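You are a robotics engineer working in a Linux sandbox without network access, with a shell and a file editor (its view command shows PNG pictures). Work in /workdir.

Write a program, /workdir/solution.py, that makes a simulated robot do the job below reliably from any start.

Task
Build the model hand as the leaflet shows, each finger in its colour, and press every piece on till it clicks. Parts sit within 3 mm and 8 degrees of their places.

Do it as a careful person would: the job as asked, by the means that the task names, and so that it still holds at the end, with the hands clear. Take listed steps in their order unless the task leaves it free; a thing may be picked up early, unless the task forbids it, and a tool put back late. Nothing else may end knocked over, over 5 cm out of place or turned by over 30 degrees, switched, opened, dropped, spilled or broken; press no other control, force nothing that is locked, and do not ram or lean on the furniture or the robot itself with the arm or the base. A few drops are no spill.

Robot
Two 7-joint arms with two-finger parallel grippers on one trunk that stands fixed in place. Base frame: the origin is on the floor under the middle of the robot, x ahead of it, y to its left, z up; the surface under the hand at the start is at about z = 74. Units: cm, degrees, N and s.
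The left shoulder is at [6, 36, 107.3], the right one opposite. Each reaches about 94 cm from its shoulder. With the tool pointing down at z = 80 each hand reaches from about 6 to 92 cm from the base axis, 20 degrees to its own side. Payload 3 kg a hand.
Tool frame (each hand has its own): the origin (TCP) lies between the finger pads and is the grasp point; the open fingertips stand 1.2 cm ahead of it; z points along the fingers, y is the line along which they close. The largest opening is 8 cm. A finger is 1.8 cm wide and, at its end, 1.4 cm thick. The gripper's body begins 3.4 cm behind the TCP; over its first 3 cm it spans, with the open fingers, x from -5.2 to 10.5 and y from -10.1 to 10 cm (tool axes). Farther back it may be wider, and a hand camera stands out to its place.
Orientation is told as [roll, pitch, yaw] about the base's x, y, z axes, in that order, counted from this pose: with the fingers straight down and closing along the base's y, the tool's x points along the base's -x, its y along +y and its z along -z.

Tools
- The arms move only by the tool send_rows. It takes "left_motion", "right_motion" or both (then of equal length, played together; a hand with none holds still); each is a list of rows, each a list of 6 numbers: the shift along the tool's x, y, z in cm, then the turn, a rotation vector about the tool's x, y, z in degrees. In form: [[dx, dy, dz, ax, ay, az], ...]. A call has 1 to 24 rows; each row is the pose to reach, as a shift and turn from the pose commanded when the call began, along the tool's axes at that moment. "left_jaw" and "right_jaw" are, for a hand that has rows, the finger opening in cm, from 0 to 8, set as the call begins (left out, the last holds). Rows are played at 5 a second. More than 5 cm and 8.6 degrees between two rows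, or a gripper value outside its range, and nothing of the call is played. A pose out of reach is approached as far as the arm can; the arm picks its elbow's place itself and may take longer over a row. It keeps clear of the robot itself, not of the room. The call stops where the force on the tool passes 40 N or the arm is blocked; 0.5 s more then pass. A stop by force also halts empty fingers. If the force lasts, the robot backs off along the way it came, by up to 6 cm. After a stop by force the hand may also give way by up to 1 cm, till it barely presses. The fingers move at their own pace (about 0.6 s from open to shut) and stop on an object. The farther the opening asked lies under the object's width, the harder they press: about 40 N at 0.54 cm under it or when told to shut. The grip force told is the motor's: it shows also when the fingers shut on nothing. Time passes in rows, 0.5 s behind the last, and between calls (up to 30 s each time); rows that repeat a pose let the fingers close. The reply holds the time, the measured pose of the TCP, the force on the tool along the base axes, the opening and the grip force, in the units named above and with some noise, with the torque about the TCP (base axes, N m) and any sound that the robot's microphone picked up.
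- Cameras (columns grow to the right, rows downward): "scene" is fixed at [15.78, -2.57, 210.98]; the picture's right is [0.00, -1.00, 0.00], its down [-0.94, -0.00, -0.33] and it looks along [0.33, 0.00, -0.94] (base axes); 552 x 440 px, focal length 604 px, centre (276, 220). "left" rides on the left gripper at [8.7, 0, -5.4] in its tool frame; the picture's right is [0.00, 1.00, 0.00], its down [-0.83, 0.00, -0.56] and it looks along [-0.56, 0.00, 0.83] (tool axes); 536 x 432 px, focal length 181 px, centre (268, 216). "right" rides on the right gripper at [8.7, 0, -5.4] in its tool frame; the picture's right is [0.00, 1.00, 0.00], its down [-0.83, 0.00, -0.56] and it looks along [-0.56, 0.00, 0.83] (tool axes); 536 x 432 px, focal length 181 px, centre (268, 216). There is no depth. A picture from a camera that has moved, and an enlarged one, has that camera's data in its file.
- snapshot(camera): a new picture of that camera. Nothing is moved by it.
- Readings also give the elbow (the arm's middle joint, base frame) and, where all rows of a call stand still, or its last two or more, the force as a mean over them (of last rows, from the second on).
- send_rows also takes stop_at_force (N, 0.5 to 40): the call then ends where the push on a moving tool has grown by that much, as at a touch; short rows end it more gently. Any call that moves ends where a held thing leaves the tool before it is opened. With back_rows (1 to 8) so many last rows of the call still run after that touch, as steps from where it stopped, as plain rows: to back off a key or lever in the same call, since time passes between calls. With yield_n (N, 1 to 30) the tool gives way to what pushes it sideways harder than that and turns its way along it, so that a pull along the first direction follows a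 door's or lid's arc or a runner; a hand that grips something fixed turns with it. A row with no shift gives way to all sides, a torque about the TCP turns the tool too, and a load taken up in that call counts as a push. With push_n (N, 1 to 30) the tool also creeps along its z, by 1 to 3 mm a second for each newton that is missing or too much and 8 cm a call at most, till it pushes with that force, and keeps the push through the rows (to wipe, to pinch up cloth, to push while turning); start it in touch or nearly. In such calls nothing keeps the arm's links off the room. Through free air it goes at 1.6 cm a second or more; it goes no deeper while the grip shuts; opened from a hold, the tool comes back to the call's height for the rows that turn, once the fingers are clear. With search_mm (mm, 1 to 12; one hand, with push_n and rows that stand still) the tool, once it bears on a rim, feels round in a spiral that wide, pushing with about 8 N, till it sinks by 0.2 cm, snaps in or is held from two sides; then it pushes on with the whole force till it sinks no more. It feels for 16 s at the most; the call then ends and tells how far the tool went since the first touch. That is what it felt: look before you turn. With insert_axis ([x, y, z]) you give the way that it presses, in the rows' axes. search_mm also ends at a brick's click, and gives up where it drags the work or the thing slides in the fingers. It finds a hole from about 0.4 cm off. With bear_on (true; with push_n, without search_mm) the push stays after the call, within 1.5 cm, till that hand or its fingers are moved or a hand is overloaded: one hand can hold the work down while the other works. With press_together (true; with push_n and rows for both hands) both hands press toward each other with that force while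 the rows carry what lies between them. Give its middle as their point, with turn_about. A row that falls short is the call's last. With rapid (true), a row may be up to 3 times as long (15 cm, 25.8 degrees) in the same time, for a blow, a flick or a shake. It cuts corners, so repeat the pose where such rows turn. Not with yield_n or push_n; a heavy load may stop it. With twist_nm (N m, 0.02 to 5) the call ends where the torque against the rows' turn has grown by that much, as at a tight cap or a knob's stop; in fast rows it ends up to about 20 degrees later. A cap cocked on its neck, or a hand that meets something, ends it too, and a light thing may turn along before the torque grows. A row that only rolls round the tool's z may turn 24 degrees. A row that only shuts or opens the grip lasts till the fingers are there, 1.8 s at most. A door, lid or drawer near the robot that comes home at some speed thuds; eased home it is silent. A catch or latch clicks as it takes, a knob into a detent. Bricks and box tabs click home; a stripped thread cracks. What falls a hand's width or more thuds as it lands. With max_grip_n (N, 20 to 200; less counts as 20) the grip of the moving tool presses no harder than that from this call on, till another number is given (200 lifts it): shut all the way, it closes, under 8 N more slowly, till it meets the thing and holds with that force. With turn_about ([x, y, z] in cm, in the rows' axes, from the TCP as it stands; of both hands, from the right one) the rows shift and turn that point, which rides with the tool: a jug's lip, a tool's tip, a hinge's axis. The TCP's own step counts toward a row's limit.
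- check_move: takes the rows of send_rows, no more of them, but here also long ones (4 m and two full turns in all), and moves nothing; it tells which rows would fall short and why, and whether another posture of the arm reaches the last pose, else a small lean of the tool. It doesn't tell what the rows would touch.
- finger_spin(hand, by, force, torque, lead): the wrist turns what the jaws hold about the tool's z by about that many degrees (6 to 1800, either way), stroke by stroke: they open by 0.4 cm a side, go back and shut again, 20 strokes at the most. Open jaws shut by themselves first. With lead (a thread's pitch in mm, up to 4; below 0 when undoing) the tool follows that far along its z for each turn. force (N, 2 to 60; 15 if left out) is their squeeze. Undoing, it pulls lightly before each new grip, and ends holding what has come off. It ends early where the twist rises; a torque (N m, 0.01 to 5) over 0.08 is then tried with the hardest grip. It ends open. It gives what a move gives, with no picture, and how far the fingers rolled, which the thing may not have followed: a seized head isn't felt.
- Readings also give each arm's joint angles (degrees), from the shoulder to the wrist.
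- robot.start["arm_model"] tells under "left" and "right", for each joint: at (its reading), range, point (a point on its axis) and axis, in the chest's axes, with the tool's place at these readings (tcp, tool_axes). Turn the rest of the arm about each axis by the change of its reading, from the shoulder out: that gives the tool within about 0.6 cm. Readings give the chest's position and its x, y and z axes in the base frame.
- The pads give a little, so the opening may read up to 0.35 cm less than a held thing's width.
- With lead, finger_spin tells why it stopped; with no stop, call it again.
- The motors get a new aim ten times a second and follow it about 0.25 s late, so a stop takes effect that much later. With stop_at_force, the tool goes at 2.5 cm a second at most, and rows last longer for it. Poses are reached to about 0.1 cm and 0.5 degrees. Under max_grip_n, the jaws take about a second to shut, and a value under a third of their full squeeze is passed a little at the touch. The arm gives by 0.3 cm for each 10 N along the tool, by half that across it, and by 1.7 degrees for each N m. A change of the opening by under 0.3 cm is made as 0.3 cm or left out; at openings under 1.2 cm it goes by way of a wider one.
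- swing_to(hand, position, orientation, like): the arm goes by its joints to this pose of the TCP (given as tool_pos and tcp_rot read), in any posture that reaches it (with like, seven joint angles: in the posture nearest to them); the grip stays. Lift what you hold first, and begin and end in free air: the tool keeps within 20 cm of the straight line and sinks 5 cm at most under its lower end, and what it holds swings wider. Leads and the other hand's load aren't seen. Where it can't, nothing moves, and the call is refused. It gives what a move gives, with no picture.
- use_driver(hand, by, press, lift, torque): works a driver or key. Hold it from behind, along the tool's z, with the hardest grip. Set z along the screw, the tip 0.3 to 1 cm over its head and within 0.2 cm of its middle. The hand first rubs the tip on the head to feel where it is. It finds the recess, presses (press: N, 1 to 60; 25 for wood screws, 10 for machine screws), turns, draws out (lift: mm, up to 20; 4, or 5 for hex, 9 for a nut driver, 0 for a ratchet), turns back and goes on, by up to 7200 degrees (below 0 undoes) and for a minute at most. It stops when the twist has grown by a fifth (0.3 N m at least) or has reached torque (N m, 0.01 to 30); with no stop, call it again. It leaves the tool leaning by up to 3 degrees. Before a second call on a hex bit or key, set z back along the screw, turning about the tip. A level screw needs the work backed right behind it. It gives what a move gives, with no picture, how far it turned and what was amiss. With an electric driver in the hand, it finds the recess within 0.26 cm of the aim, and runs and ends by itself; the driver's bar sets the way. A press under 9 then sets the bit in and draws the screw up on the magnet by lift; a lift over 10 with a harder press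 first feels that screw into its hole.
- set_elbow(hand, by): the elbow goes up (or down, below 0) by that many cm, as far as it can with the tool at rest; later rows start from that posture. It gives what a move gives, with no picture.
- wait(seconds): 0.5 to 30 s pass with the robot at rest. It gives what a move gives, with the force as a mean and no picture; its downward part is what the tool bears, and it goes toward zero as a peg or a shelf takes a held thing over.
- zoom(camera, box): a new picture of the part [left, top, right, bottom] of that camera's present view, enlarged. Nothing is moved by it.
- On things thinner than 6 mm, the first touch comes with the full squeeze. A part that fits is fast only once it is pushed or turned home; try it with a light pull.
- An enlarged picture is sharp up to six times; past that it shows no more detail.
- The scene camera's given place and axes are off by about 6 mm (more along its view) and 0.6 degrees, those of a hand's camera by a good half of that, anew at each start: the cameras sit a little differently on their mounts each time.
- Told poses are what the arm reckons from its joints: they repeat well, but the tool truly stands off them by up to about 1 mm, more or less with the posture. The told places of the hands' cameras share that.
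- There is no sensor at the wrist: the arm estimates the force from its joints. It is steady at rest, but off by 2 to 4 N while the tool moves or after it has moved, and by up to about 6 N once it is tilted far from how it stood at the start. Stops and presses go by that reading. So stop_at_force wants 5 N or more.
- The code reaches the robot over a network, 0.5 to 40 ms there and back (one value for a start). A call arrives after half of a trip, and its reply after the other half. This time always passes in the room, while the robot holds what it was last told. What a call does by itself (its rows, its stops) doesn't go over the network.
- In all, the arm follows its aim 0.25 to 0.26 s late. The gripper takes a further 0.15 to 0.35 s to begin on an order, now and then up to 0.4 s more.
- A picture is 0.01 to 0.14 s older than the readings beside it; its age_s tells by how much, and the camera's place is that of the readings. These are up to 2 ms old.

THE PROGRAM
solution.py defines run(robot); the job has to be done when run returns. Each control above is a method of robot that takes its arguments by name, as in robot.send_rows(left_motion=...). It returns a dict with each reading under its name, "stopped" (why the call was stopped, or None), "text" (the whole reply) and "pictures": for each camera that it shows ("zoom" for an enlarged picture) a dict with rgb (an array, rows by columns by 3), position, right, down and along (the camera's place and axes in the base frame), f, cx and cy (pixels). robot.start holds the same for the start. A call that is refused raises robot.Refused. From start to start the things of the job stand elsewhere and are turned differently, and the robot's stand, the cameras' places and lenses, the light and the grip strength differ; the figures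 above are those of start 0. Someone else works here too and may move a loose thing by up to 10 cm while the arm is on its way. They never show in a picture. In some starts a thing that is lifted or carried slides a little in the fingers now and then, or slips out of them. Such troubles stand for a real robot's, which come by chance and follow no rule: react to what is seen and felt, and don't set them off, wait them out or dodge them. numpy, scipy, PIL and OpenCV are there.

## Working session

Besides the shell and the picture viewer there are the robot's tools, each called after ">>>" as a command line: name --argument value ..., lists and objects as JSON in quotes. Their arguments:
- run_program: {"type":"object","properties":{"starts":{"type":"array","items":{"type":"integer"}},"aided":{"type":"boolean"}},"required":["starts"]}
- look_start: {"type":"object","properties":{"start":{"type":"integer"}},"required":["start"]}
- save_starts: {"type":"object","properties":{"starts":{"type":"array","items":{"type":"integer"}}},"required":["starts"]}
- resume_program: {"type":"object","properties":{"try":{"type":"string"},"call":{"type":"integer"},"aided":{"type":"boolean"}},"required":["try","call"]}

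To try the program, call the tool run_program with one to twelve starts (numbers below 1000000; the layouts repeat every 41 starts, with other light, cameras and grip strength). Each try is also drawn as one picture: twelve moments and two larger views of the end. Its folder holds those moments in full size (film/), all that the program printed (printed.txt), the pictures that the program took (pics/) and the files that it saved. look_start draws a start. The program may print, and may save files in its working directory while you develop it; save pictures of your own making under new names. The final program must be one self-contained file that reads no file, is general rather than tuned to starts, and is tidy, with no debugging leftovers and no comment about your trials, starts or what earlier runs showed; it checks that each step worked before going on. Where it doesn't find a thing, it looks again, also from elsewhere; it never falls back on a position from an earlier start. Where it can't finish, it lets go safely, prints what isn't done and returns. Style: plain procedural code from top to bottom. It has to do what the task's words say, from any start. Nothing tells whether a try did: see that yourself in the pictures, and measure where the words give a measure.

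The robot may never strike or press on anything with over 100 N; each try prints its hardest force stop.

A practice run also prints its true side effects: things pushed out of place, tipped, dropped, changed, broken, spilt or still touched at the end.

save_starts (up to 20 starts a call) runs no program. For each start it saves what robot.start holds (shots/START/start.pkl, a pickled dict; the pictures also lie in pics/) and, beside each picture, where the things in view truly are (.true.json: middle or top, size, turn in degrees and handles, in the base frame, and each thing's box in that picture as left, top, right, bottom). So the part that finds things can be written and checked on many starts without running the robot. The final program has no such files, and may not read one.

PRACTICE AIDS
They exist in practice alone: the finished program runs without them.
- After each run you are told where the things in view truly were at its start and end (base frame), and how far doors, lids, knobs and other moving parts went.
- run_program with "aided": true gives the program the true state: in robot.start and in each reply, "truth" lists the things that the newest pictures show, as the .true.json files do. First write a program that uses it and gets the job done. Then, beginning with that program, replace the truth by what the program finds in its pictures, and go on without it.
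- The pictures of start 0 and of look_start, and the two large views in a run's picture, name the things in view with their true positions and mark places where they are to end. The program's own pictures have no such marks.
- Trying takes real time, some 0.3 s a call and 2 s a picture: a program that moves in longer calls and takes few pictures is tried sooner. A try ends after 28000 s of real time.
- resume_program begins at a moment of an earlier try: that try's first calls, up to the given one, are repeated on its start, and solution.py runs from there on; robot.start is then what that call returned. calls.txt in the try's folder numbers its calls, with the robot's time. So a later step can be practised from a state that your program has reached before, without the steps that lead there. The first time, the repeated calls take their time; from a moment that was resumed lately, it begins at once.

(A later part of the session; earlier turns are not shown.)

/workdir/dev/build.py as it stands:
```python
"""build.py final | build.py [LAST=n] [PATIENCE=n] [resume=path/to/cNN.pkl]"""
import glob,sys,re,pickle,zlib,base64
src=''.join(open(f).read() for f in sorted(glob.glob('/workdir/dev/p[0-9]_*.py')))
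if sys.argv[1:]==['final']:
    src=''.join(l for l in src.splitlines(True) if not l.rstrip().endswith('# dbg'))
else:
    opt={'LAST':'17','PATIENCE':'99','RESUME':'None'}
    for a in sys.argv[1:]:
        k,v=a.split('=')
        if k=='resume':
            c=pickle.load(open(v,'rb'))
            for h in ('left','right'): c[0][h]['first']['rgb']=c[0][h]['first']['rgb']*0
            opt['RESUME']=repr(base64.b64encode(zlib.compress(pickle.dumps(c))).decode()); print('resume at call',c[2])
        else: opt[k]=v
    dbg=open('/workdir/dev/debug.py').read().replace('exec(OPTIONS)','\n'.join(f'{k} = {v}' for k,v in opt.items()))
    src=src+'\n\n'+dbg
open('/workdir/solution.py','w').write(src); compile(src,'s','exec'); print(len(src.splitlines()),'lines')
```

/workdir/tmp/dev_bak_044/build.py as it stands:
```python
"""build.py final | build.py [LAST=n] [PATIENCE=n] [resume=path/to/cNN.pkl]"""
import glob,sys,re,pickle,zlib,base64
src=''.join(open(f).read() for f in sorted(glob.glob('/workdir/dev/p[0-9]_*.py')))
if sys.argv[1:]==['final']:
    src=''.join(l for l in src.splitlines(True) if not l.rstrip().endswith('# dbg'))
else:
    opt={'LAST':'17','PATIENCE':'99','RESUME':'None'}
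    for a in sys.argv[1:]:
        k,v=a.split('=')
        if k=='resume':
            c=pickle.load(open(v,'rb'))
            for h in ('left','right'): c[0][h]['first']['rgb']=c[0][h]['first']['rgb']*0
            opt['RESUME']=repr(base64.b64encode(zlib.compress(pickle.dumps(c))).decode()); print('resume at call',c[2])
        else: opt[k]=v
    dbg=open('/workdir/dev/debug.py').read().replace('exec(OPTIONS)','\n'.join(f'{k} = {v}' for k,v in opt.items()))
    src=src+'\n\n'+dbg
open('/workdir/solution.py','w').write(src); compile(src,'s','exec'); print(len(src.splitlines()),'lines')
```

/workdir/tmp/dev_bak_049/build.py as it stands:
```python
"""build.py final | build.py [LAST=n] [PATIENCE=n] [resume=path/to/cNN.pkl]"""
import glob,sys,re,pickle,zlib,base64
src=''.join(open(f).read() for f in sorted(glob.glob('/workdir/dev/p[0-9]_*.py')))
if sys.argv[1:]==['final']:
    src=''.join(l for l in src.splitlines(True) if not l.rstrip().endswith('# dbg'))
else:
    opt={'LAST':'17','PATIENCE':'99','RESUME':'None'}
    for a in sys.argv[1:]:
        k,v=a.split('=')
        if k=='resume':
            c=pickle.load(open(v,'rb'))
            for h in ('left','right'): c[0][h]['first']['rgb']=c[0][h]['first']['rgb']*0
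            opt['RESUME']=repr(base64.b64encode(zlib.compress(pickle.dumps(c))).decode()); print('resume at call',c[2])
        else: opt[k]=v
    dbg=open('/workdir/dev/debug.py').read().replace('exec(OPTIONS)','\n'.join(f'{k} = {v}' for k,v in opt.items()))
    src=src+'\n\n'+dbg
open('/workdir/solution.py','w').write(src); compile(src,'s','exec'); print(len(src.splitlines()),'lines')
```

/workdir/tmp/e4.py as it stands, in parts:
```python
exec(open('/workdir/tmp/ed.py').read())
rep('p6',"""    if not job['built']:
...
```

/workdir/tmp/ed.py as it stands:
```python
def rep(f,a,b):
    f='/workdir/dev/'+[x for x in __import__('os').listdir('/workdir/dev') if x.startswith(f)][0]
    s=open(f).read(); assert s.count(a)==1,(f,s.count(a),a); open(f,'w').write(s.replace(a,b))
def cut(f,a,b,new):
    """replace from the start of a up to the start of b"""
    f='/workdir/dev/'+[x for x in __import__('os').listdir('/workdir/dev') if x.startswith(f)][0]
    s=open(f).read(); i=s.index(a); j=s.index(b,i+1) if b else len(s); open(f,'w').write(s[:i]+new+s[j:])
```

```bash
cd /workdir; cat dev/p7_job.py
```

```text
# ---------------------------------------------------------------- handling parts

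def pick(job, name, plan):
    """Grips a part as planned and lifts it a little."""
    hand, T = plan['hand'], plan['tool']
    arm = job[hand]
    rest(job, OTHER[hand])
    jaws(job, hand, plan['opening'])
    above = 2.5 if name in PIECES else 4.5
    travel(job, hand, T, above)
    settle(job, hand, raised(T, above))
    short = feel(job, hand, T, 12)
    if short < 0.35:
        jaws(job, hand, 0)
    log('picked', name, short, arm['gap'], plan['width'])  # dbg
    if short >= 0.35 or not 1.2 < arm['gap'] < plan['width'] + 0.4:
        jaws(job, hand, plan['opening'])
        move(job, hand, raised(arm['tool'], 5))
        raise Trouble('the fingers met something on the way down' if short >= 0.35 else 'the fingers shut without it')
    grip = np.linalg.inv(T) @ job['things'].pop(name)
    if name in PIECES:
        centre, squared = middle(name, grip), grip[:3, 2] * ((1, 0, 1) if abs(grip[1, 2]) < 0.7 else (0, 1, 0))
        grip = shift(centre[0], 0, centre[2]) @ turning(grip[:3, 2], squared) @ shift(*-centre) @ grip
    elif name == 'palm' and abs(grip[1, 1]) > 0.7:
        grip = turning(grip[:3, 1], (0, np.sign(grip[1, 1]), 0)) @ grip
        grip[1, 3] = 0
    miss = (np.linalg.inv(arm['tool']) @ T)[:3, 3]
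    arm.update(load=name, grip=shift(miss[0], 0, miss[2]) @ grip, sag=0)
    move(job, hand, raised(arm['tool'], 3))
    draw_in(job, hand)


def drag_palm(job, hand):
    """Slides the lying palm to a better place, with the shut fingertips pressed on its face."""
    arm, path = job[hand], plan_drag(job, hand)
    log('drag', path and (path[0][:3, 3], path[-1][:3, 3], describe(path[0]), len(path)))  # dbg
    if path is None:
        raise Trouble('it is out of reach')
    jaws(job, hand, 0)
    travel(job, hand, path[0], 2)
    feel(job, hand, raised(path[0], -0.6), 7)
    start = arm['tool']
    slide = [shift(*(T - path[0])[:3, 3]) @ start for T in path]
    send(job, hand, slide + slide[-1:], push_n=10, insert_axis=(-start[2, :3]).tolist())
    job['things']['palm'] = shift(*(arm['tool'] - start)[:2, 3]) @ job['things']['palm']
    move(job, hand, raised(arm['tool'], 4))


def fetch(job, name):
    """Looks at a part from close by, with the hand that is to take it, and picks it up; gives that hand."""
    looked = {}
    for _ in range(12):
        point = middle(name, job['things'][name])
        looked = {hand: seen for hand, seen in looked.items() if np.linalg.norm(seen - point) < 3}
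        cost, plan = plan_grip(job, name, SIDE)
        if cost > 500:
            cost, plan = plan_grip(job, name, SIDE, 1400)
        log('plan', name, cost, plan and (plan['hand'], describe(plan['tool']), plan['opening']))  # dbg
        job['trying'] = [plan] if plan else []
        hand = plan['hand'] if plan else 'left' if point[1] > 0 else 'right'
        if hand not in looked:
            looked[hand] = point
            inspect(job, name, hand, plan['tool'] if plan else overlook(job, hand, point))
        elif name == 'palm' and cost > 500 and job['things'][name][2, 2] < 0.7:
            drag_palm(job, hand)
            survey(job)
            looked = {}
        elif plan is None:
            raise Trouble('there is no way to grip it')
        else:
            pick(job, name, plan)
            job['trying'] = []
            return hand
    raise Trouble('it is not where it was seen')


def let_go(job, hand, pose):
    """Opens the fingers, leaving the load at this pose, and lifts them clear."""
    arm = job[hand]
    job['things'][arm['load']], arm['load'] = pose, None
    jaws(job, hand, arm['gap'] + 1.3)
    move(job, hand, raised(arm['tool'], 5))


def put_down(job, hand, T):
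    """Sets the load on the table with the tool at the pose T, or higher if the load has slid down."""
    arm = job[hand]
    above = (2.5 if arm['load'] in PIECES else 4.0) + arm['sag']
    travel(job, hand, T, above)
    settle(job, hand, raised(T, above))
    for force in (8, 14):
        feel(job, hand, raised(T, -0.05 if arm['load'] in PIECES else -0.5), force)
        short = arm['tool'][2, 3] - T[2, 3]
        if short < 0.4:
            break
    if short > 2 and not arm['sag']:
        arm['sag'] = SAG
        move(job, hand, raised(arm['tool'], 3))
        raise Trouble('it meets something before it is down')
    let_go(job, hand, raised(arm['tool'], -short) @ arm['grip'])


def set_aside(job, hand):
    """Lays what this hand holds on a free spot."""
    if job[hand]['load']:
        rest(job, OTHER[hand])
        T = plan_aside(job, hand)[1]
        log('aside', job[hand]['load'], T is not None and (T[:3, 3], describe(T)))  # dbg
        if T is None:
            raise Trouble('there is no free spot to lay it on')
        put_down(job, hand, T)


def hand_over(job, giver):
    """Passes the palm from the hand that holds its thumb to the other, which takes it by its faces.
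    Gives the hand that has it then."""
    taker, arm = OTHER[giver], job[giver]
    plans = plan_handover(job, giver)
    log('handover', len(plans), plans and (plans[0][0][:3, 3], lean_and_yaw(plans[0][0]), lean_and_yaw(plans[0][1])))  # dbg
    if not plans:
        return giver
    give, take = plans[0]
    travel(job, giver, give)
    settle(job, giver, give)
    jaws(job, taker, 6)
    travel(job, taker, take @ shift(z=-7))
    settle(job, taker, take @ shift(z=-7))
    if feel(job, taker, take, 12) < 0.6:
        jaws(job, taker, 0)
    log('taken', job[taker]['gap'])  # dbg
    if not 2.0 < job[taker]['gap'] < 2.8:
        jaws(job, taker, 6)
        move(job, taker, take @ shift(z=-8))
        raise Trouble("the other hand didn't get hold of it")
    job[taker].update(load='palm', grip=np.linalg.inv(take) @ give @ arm['grip'], sag=0)
    arm['load'] = None
    jaws(job, giver, 3.6)
    move(job, giver, arm['tool'] @ shift(z=-8))
    rest(job, giver)
    return taker


def sight_peg(job, name, view, across, radius):
    """Corrects the stand's place along a level direction across this view, by the outline round the place of a part.
    Gives the view set level with the model, or None if the model doesn't show there."""
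    seat = places(np.eye(4))[name][:3, 3]
    parts = [(np.linalg.norm(part - seat, axis=1).min(), part) for parts in model_looks(job).values() for part in parts]
    spread = np.r_[0.5 * abs(across[:2]) + 0.01, 0.3, 0.01, 0.01, 0.01]
    around, close = ({'any': [part for distance, part in parts if distance < limit]} for limit in (radius, 1.3))
    quality, rough = max((fit(shift(*(off * across)) @ job['site'], around, [view], spread) for off in (0, -0.6, 0.6)),
                         key=rating)
    seen = fit(rough, close, [view], spread / 4, (0.15, 0.1, 0.1))[1]
    error = (seen - job['site'])[:3, 3]
    keep('stand', [view], job['site'], seen, around)  # dbg
    log('sight', quality, error, (seen - rough)[:3, 3], show(with_things(job, {'stand': seen}), 'stand'))  # dbg
    if quality < 0.22 or np.linalg.norm(error) > 1.2:
        return None
    note_stand(job, shift(*(across * (across @ error))) @ job['site'])
    return dict(view, eye=view['eye'] + (job['site'] - seen)[:3, 3])


def line_up(job, hand, T):
    """Holds the part over its place and measures it against the model: across the fingers with
    this hand's camera, along them with the other's. Gives the tool pose that seats it, or None."""
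    arm, other = job[hand], OTHER[hand]
    name = arm['load']
    height, half = (2.2, 7) if name in PIECES else (4.0, 13)
    point = apply(places(job['site'])[name], (0, 0, 2.3))
    travel(job, hand, T, height + 3)
    held = placed(arm['tool'] @ arm['grip'], SHAPES[name])
    sight_peg(job, name, look(job, hand, point - (0, 0, 3), half, held), T[:3, 1], half)
    station = plan_watch(job, other, name, T)[1]
    eye = apply(station, MOUNT[:3, 3])
    jaws(job, other, 8)
    travel(job, other, station)
    for _ in range(3):
        move(job, hand, raised(T, height))
        fingers = placed(arm['tool'], finger_shape(arm['gap'] - 0.2, 0.1))
        near_finger = min(fingers, key=lambda part: np.linalg.norm(part.mean(0) - eye))
        view = look(job, other, point, half, [near_finger])
        view = sight_peg(job, name, view, unit(np.cross(point - eye, (0, 0, 1))), 0.75 * half)
        if view is None:
            raise Trouble('the stand has moved')
        before = arm['grip']
        measure_grip(job, hand, view, [0.4, 0.02, 0.4, 0.3, 5, 0.3])
        T = plan_seat(job, hand, name, arm['grip'], T)[1]
        if T is None or (apart(before, arm['grip'])[0] < 0.6 and apart(before, arm['grip'])[1] < 6):
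            break
        travel(job, hand, T, height + 3)
    return T


def push_home(job, hand, T):
    """Lowers the held part over its peg, a little to one side after another while it bears on the peg's top,
    and pushes. True if it clicks."""
    arm = job[hand]
    clear = 1.25 if arm['load'] in PIECES else 1.75
    for along, across in ((0, 0), (0, 1), (0, -1), (1, 0), (-1, 0), (0, 2), (0, -2),
                          (1, 1.3), (-1, -1.3), (1, -1.3), (-1, 1.3)):
        seat = shift(*(0.17 * (along * np.cross(T[:3, 1], (0, 0, 1)) + across * T[:3, 1]))) @ T
        lifted = raised(arm['tool'], max(0, T[2, 3] + clear - arm['tool'][2, 3]))
        follow(job, hand, between(arm['tool'], lifted) + between(lifted, raised(seat, clear)) + [raised(seat, clear)])
        descent = [raised(seat, height) for height in np.arange(clear - 0.2, -0.7, -0.2)]
        heard = send(job, hand, descent, stop_at_force=12)['text']
        log('lowered', along, across, (arm['tool'] - T)[:3, 3])  # dbg
        height = arm['tool'][2, 3] - T[2, 3]
        if 'snap' in heard or height < 0.65:
            break
    for force in (22, 30) if 'snap' in heard or -0.35 < height < 0.65 else ():
        heard += send(job, hand, [arm['tool']] * 8, push_n=force, insert_axis=(-T[2, :3]).tolist())['text']
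        if 'snap' in heard:
            break
    log('pressed', arm['load'], describe(T), (arm['tool'] - T)[:3, 3], 'snap' in heard)  # dbg
    return 'snap' in heard


def bring_over(job, hand, T):
    """Takes a tool that bears down on a piece level to over the pose T.
    Pressing bends the arm sideways, and the model's joints have play."""
    for _ in range(2):
        miss = (T - job[hand]['tool'])[:2, 3]
        if np.linalg.norm(miss) > 0.06:
            send(job, hand, [shift(*miss) @ job[hand]['tool']] * 2)


def press_on(job, hand, most):
    """Presses the held part into its place till it clicks; False if with this grip that takes over the most effort."""
    arm = job[hand]
    name, T = arm['load'], None
    for _ in range(2):
        cost, T = plan_seat(job, hand, name, arm['grip'], T)
        log('seat', name, cost, T is not None and describe(T))  # dbg
        T = line_up(job, hand, T) if cost < most else None
        if T is None:
            return False
        if push_home(job, hand, T):
            job['built'].append(name)
            if name in PIECES:
                bring_over(job, hand, T)
            let_go(job, hand, places(job['site'])[name])
            return True
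        move(job, hand, raised(arm['tool'], 3))
    raise Trouble("it doesn't click home")


# ---------------------------------------------------------------- the job

def clear_site(job):
    """Lays aside the pieces that the finished model would cover or keep the hands from."""
    for name in PIECES:
        if name in job['things']:
            future = with_things(job, {'model': job['site']})
            covered = clearance(apply(job['things'][name], CLOUDS[name]), job['site'], solids(STAND_BASE)) < 1
            in_the_way = covered or plan_grip(future, name, SIDE)[0] > 400
            if in_the_way and plan_grip(job, name, SIDE)[0] < (np.inf if covered else 400):
                set_aside(job, fetch(job, name))


def place_stand(job):
    """Turns the stand's thick peg toward the robot, on a site that both hands reach from all sides."""
    plan = plan_grip(job, 'stand', SIDE)[1]
    if plan is None:
        raise Trouble('there is no way to grip it')
    site = plan_site(job, plan['hand'], np.linalg.inv(plan['tool']) @ job['things']['stand'])[1]
    log('site', site is not None and site[:2, 3])  # dbg
    if site is None:
        raise Trouble('there is no free site for it')
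    job['site'] = site
    clear_site(job)
    hand = fetch(job, 'stand')
    put_down(job, hand, site @ np.linalg.inv(job[hand]['grip']))
    note_stand(job, job['things']['stand'])
    clear_site(job)


def add_part(job, name):
    """Fetches a part and presses it on; if the first grip won't do for that, it is laid down and taken anew."""
    for most in (140, 250, 600, 600):
        hand = fetch(job, name)
        if name == 'palm' and abs(job[hand]['grip'][1, 1]) < 0.7:
            hand = hand_over(job, hand)
        if press_on(job, hand, most):
            return
        set_aside(job, hand)
    raise Trouble('no grip on it will do')


def nudge(job, name, start, end):
    """Takes a finger by its tip, at the level offset start from its place, and brings it to the offset end."""
    grips = [np.linalg.inv(tool_pose((0, 0, 1.5), 0, pitch)) for pitch in (0, -25)]
    plans = [(*plan_seat(job, hand, name, grip), hand) for hand in SIDE for grip in grips]
    cost, T, hand = min(plans, key=rating)
    log('nudge', name, start, end, hand, cost, T is not None and describe(T))  # dbg
    if cost == np.inf:
        raise Trouble(f'there is no way to grip the {label(name)}')
    rest(job, OTHER[hand])
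    jaws(job, hand, 3)
    travel(job, hand, shift(*start) @ T, 5)
    if feel(job, hand, shift(*start) @ T, 8) < 0.35:
        jaws(job, hand, 0)
        goal = shift(*(end - start)) @ job[hand]['tool']
        send(job, hand, [goal] * 3, push_n=10, insert_axis=(-T[2, :3]).tolist())
        bring_over(job, hand, goal)
    jaws(job, hand, 3)
    move(job, hand, raised(T, 6))


def straighten(job):
    """Checks the finished model, and sets upright the fingers that lean in the play of their joints."""
    aims = {}
    for _ in range(4):
        leans = finger_leans(job)
        log('LEANS', list(leans.values()), 'true', true_leans(job))  # dbg
        leaning = [colour for colour in FINGERS if np.linalg.norm(leans[colour]) > 0.2]
        if not leaning:
            return
        for colour in leaning:
            start = aims.get(colour, leans[colour])
            aims[colour] = start - leans[colour]
            nudge(job, (colour, 'tip'), start, aims[colour])
    raise Trouble('a finger still leans')


def do_step(job, name):
    """One step of the leaflet. After any trouble the hands are emptied and the table is looked over again."""
    for attempt in range(7):
        try:
            if attempt or name in SHAPES and name not in job['things']:
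                for hand in SIDE:
                    set_aside(job, hand)
                survey(job)
            if name == 'last check':
                straighten(job)
            elif name not in job['things']:
                raise Trouble("it doesn't show on the table")
            elif name == 'stand':
                place_stand(job)
            elif name not in job['built']:
                add_part(job, name)
            return True
        except (Trouble, job['robot'].Refused) as trouble:
            print(f'{label(name)}: {trouble}')
            job['failed'] += job.pop('trying', [])
            log('TROUBLE', name, trouble)  # dbg
            stop_here(job)  # dbg
    return False


def run(robot):
    """Goes through the leaflet's steps, then empties the hands, takes them clear and tells what is left undone."""
    robot = recorder(robot)  # dbg
    job = {'robot': robot, 'things': {}, 'built': [], 'failed': [], 'surveys': 0}
    for hand, side in SIDE.items():
        first = robot.start['pictures'][hand]
        job[hand] = {'side': side, 'shoulder': np.add(robot.start['chest position'], (6, 36 * side, 0)), 'first': first,
                     'bias': tool_of(first)[:3, 3] - robot.start[hand + '_tool_pos'], 'load': None, 'grip': None}
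        job[hand]['resting'] = limbs_at(job[hand], posture(job[hand], rest_pose(hand))[1])
    note(job, robot.start)
    # Till the table's edges are seen, the room to the left is taken to end just past the left arm's resting place.
    job['edges'] = {'left': max(52, gripper_cloud(job['left']['tool'])[:, 1].max() + 4,
                                limbs_at(job['left'], job['left']['joints'])[:, 1].max() + 10.5)}
    job = resumed(job)  # dbg
    steps = ['stand', 'palm', *PIECES, 'last check']
    steps = steps_left(job, steps)  # dbg
    while steps and do_step(job, steps[0]):
        steps.pop(0)
        checkpoint(job, steps)  # dbg
    for action, hand in itertools.product((set_aside, rest), SIDE):
        try:
            action(job, hand)
        except (Trouble, robot.Refused) as trouble:
            print(f'{hand} hand: {trouble}')
    print('Not done: ' + ', '.join(map(label, steps)) if steps else 'The model hand is built.')
```

```bash
cd /workdir; python - <<'E'
exec(open('/workdir/tmp/ed.py').read())
rep('p7','for attempt in range(7):','for attempt in range(10):')
E
python dev/build.py; ls runs | tail -30; cat dev/debug.py | head -120
```

```text
2093 lines
048_start542
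048_start546
048_start547
048_start548
048_start549
049_start577
049_start583
049_start585
049_start588
049_start593
049_start594
049_start595
049_start603
049_start604
049_start606
049_start613
049_start614
050_start577
050_start632
050_start633
050_start637
050_start638
050_start639
050_start640
050_start641
050_start648
050_start649
050_start650
050_start651
051_start641
import os, pickle, time, traceback
np.set_printoptions(precision=2, suppress=True, linewidth=250)
DBG = {'calls': 0, 'time': 0.0, 'kept': 0, 'truth': {}, 'troubles': 0, 't0': time.time()}
exec(OPTIONS)

def fmt(a):
    if isinstance(a, (float, np.floating)): return '%.2f' % a
    if isinstance(a, (list, tuple)): return '(' + ' '.join(map(fmt, a)) + ')'
    if isinstance(a, dict): return '{' + ' '.join(f'{k}:{fmt(v)}' for k, v in a.items()) + '}'
    return str(a).replace('\n', ' ')

def log(*a):
    with open('log.txt', 'a') as f: f.write('%d t%.0f r%.0f ' % (DBG['calls'], DBG['time'], time.time() - DBG['t0']) + ' '.join(map(fmt, a)) + '\n')

def extra(r): return [l for l in r['text'].split('\n') if not l.startswith(('left', 'right', 'time', 'chest'))]

def describe(T):
    yaw = heading(T[:3, 1]) - 90; f = apply(turn(z=yaw), (1, 0, 0))
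    return int(round(wrap(yaw))), int(round(np.degrees(np.arctan2(T[:3, 2] @ f, -T[2, 2]))))

def tname(n):
    w = n.split(); return {'wrist': 'stand', 'printed': 'palm'}.get(w[0]) or (w[0], 'knuckle' if w[1] == 'knuckle' else 'tip' if w[2] == 'tip' else 'middle')

def show(job, only=None):
    out = []
    for n, T in job['things'].items():
        if only and n != only: continue
        c = apply(T, (0, 0, (PIECES[n][1] + (PEG if PIECES[n][2] else 0)) / 2) if n in PIECES else (-1.7, 0, 4.75) if n == 'palm' else (0, 0, 3.8))
        t = DBG['truth'].get(n)
        out.append((n if isinstance(n, str) else n[0][0] + n[1][0], c, round(heading(T[:3, 2]) + 90 if n in PIECES else heading(T[:3, 0])), round(np.degrees(np.arccos(min(1, T[2, 2]))))) + (('err', c - t['centre'], t['yaw'], t['tilt']) if t else ()))
    return out

def keep(kind, views, *rest):
    DBG['kept'] += 1
    small = [{k: v[k] for k in ('tool', 'eye', 'axes', 'f', 'centre')} | {'rgb': cv2.imencode('.png', v['rgb'])[1], 'open': cv2.imencode('.png', v['open'].astype(np.uint8))[1],
             'table': (np.log(cv2.GaussianBlur(v['rgb'].astype(np.float32), (0, 0), 0.8)[9, 9] + 6) @ np.array([[1, 0], [-1, -1], [0, 1]]) - v['chroma'][9, 9]).astype(np.float32)} for v in views]
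    pickle.dump((small, rest, dict(DBG['truth'])), open('k%03d_%s.pkl' % (DBG['calls'], kind), 'wb'))

class recorder:
    def __init__(self, robot):
        self.robot, self.start, self.Refused = robot, robot.start, robot.Refused
        if RESUME:
            import base64, zlib
            old = pickle.loads(zlib.decompress(base64.b64decode(RESUME)))[0]
            self.start = dict(robot.start, pictures={h: old[h]['first'] for h in SIDE})
    def __getattr__(self, name):
        def go(**kw):
            try: r = getattr(self.robot, name)(**kw)
            except self.Refused as e: DBG['calls'] += 1; log('REFUSED', name, e); raise
            DBG['calls'] += 1; DBG['time'] = r.get('time', DBG['time'])
            for t in r.get('truth', []):
                try: DBG['truth'][tname(t['name'])] = t
                except Exception: pass
            return r
        return go

def checkpoint(job, steps):
    log('STEP', len(steps)); DBG['left'] = list(steps)
    pickle.dump(({k: v for k, v in job.items() if k != 'robot'}, list(steps), DBG['calls']), open('c%02d.pkl' % (17 - len(steps)), 'wb'))
    if 17 - len(steps) >= LAST: steps.clear()

def resumed(job):
    if not RESUME: return job
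    import base64, zlib
    old, DBG['steps'], DBG['calls'] = pickle.loads(zlib.decompress(base64.b64decode(RESUME)))
    DBG['steps'] = [n for n in DBG['steps'] if n != 'last check'] + ['last check']
    old['robot'] = job['robot']; note(old, job['robot'].start); return old

def steps_left(job, steps):
    DBG['left'] = list(DBG.get('steps', steps)); return DBG.get('steps', steps)

def stop_here(job):
    DBG['troubles'] += 1; log(' < '.join(f'{f.name}:{f.lineno}' for f in traceback.extract_tb(__import__('sys').exc_info()[2])[::-1]))
    pickle.dump(({k: v for k, v in job.items() if k != 'robot'}, list(DBG.get('left', ['stand', 'palm', *PIECES])), DBG['calls']), open('t%03d.pkl' % DBG['calls'], 'wb'))
    if DBG['troubles'] >= PATIENCE: raise SystemExit('stopped at trouble')

def surveyed(job):
    if job['surveys'] == 1:
        pickle.dump(({k: v for k, v in job.items() if k != 'robot'}, ['stand', 'palm', *PIECES], DBG['calls'], dict(DBG['truth'])), open('first.pkl', 'wb'))
        if LAST == 0: raise SystemExit('surveyed')

def true_leans(job):
    tr = DBG['truth']
    if 'stand' not in tr: return None
    P = places(shift(*tr['stand']['centre'][:2], TABLE) @ turn(z=tr['stand']['yaw']))
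    return [np.array(tr[n]['centre']) - apply(P[n], (0, 0, PIECES[n][1] / 2)) for n in [(c, 'tip') for c in FINGERS] if n in tr], tr['stand']['centre'], tr['stand']['yaw']
```

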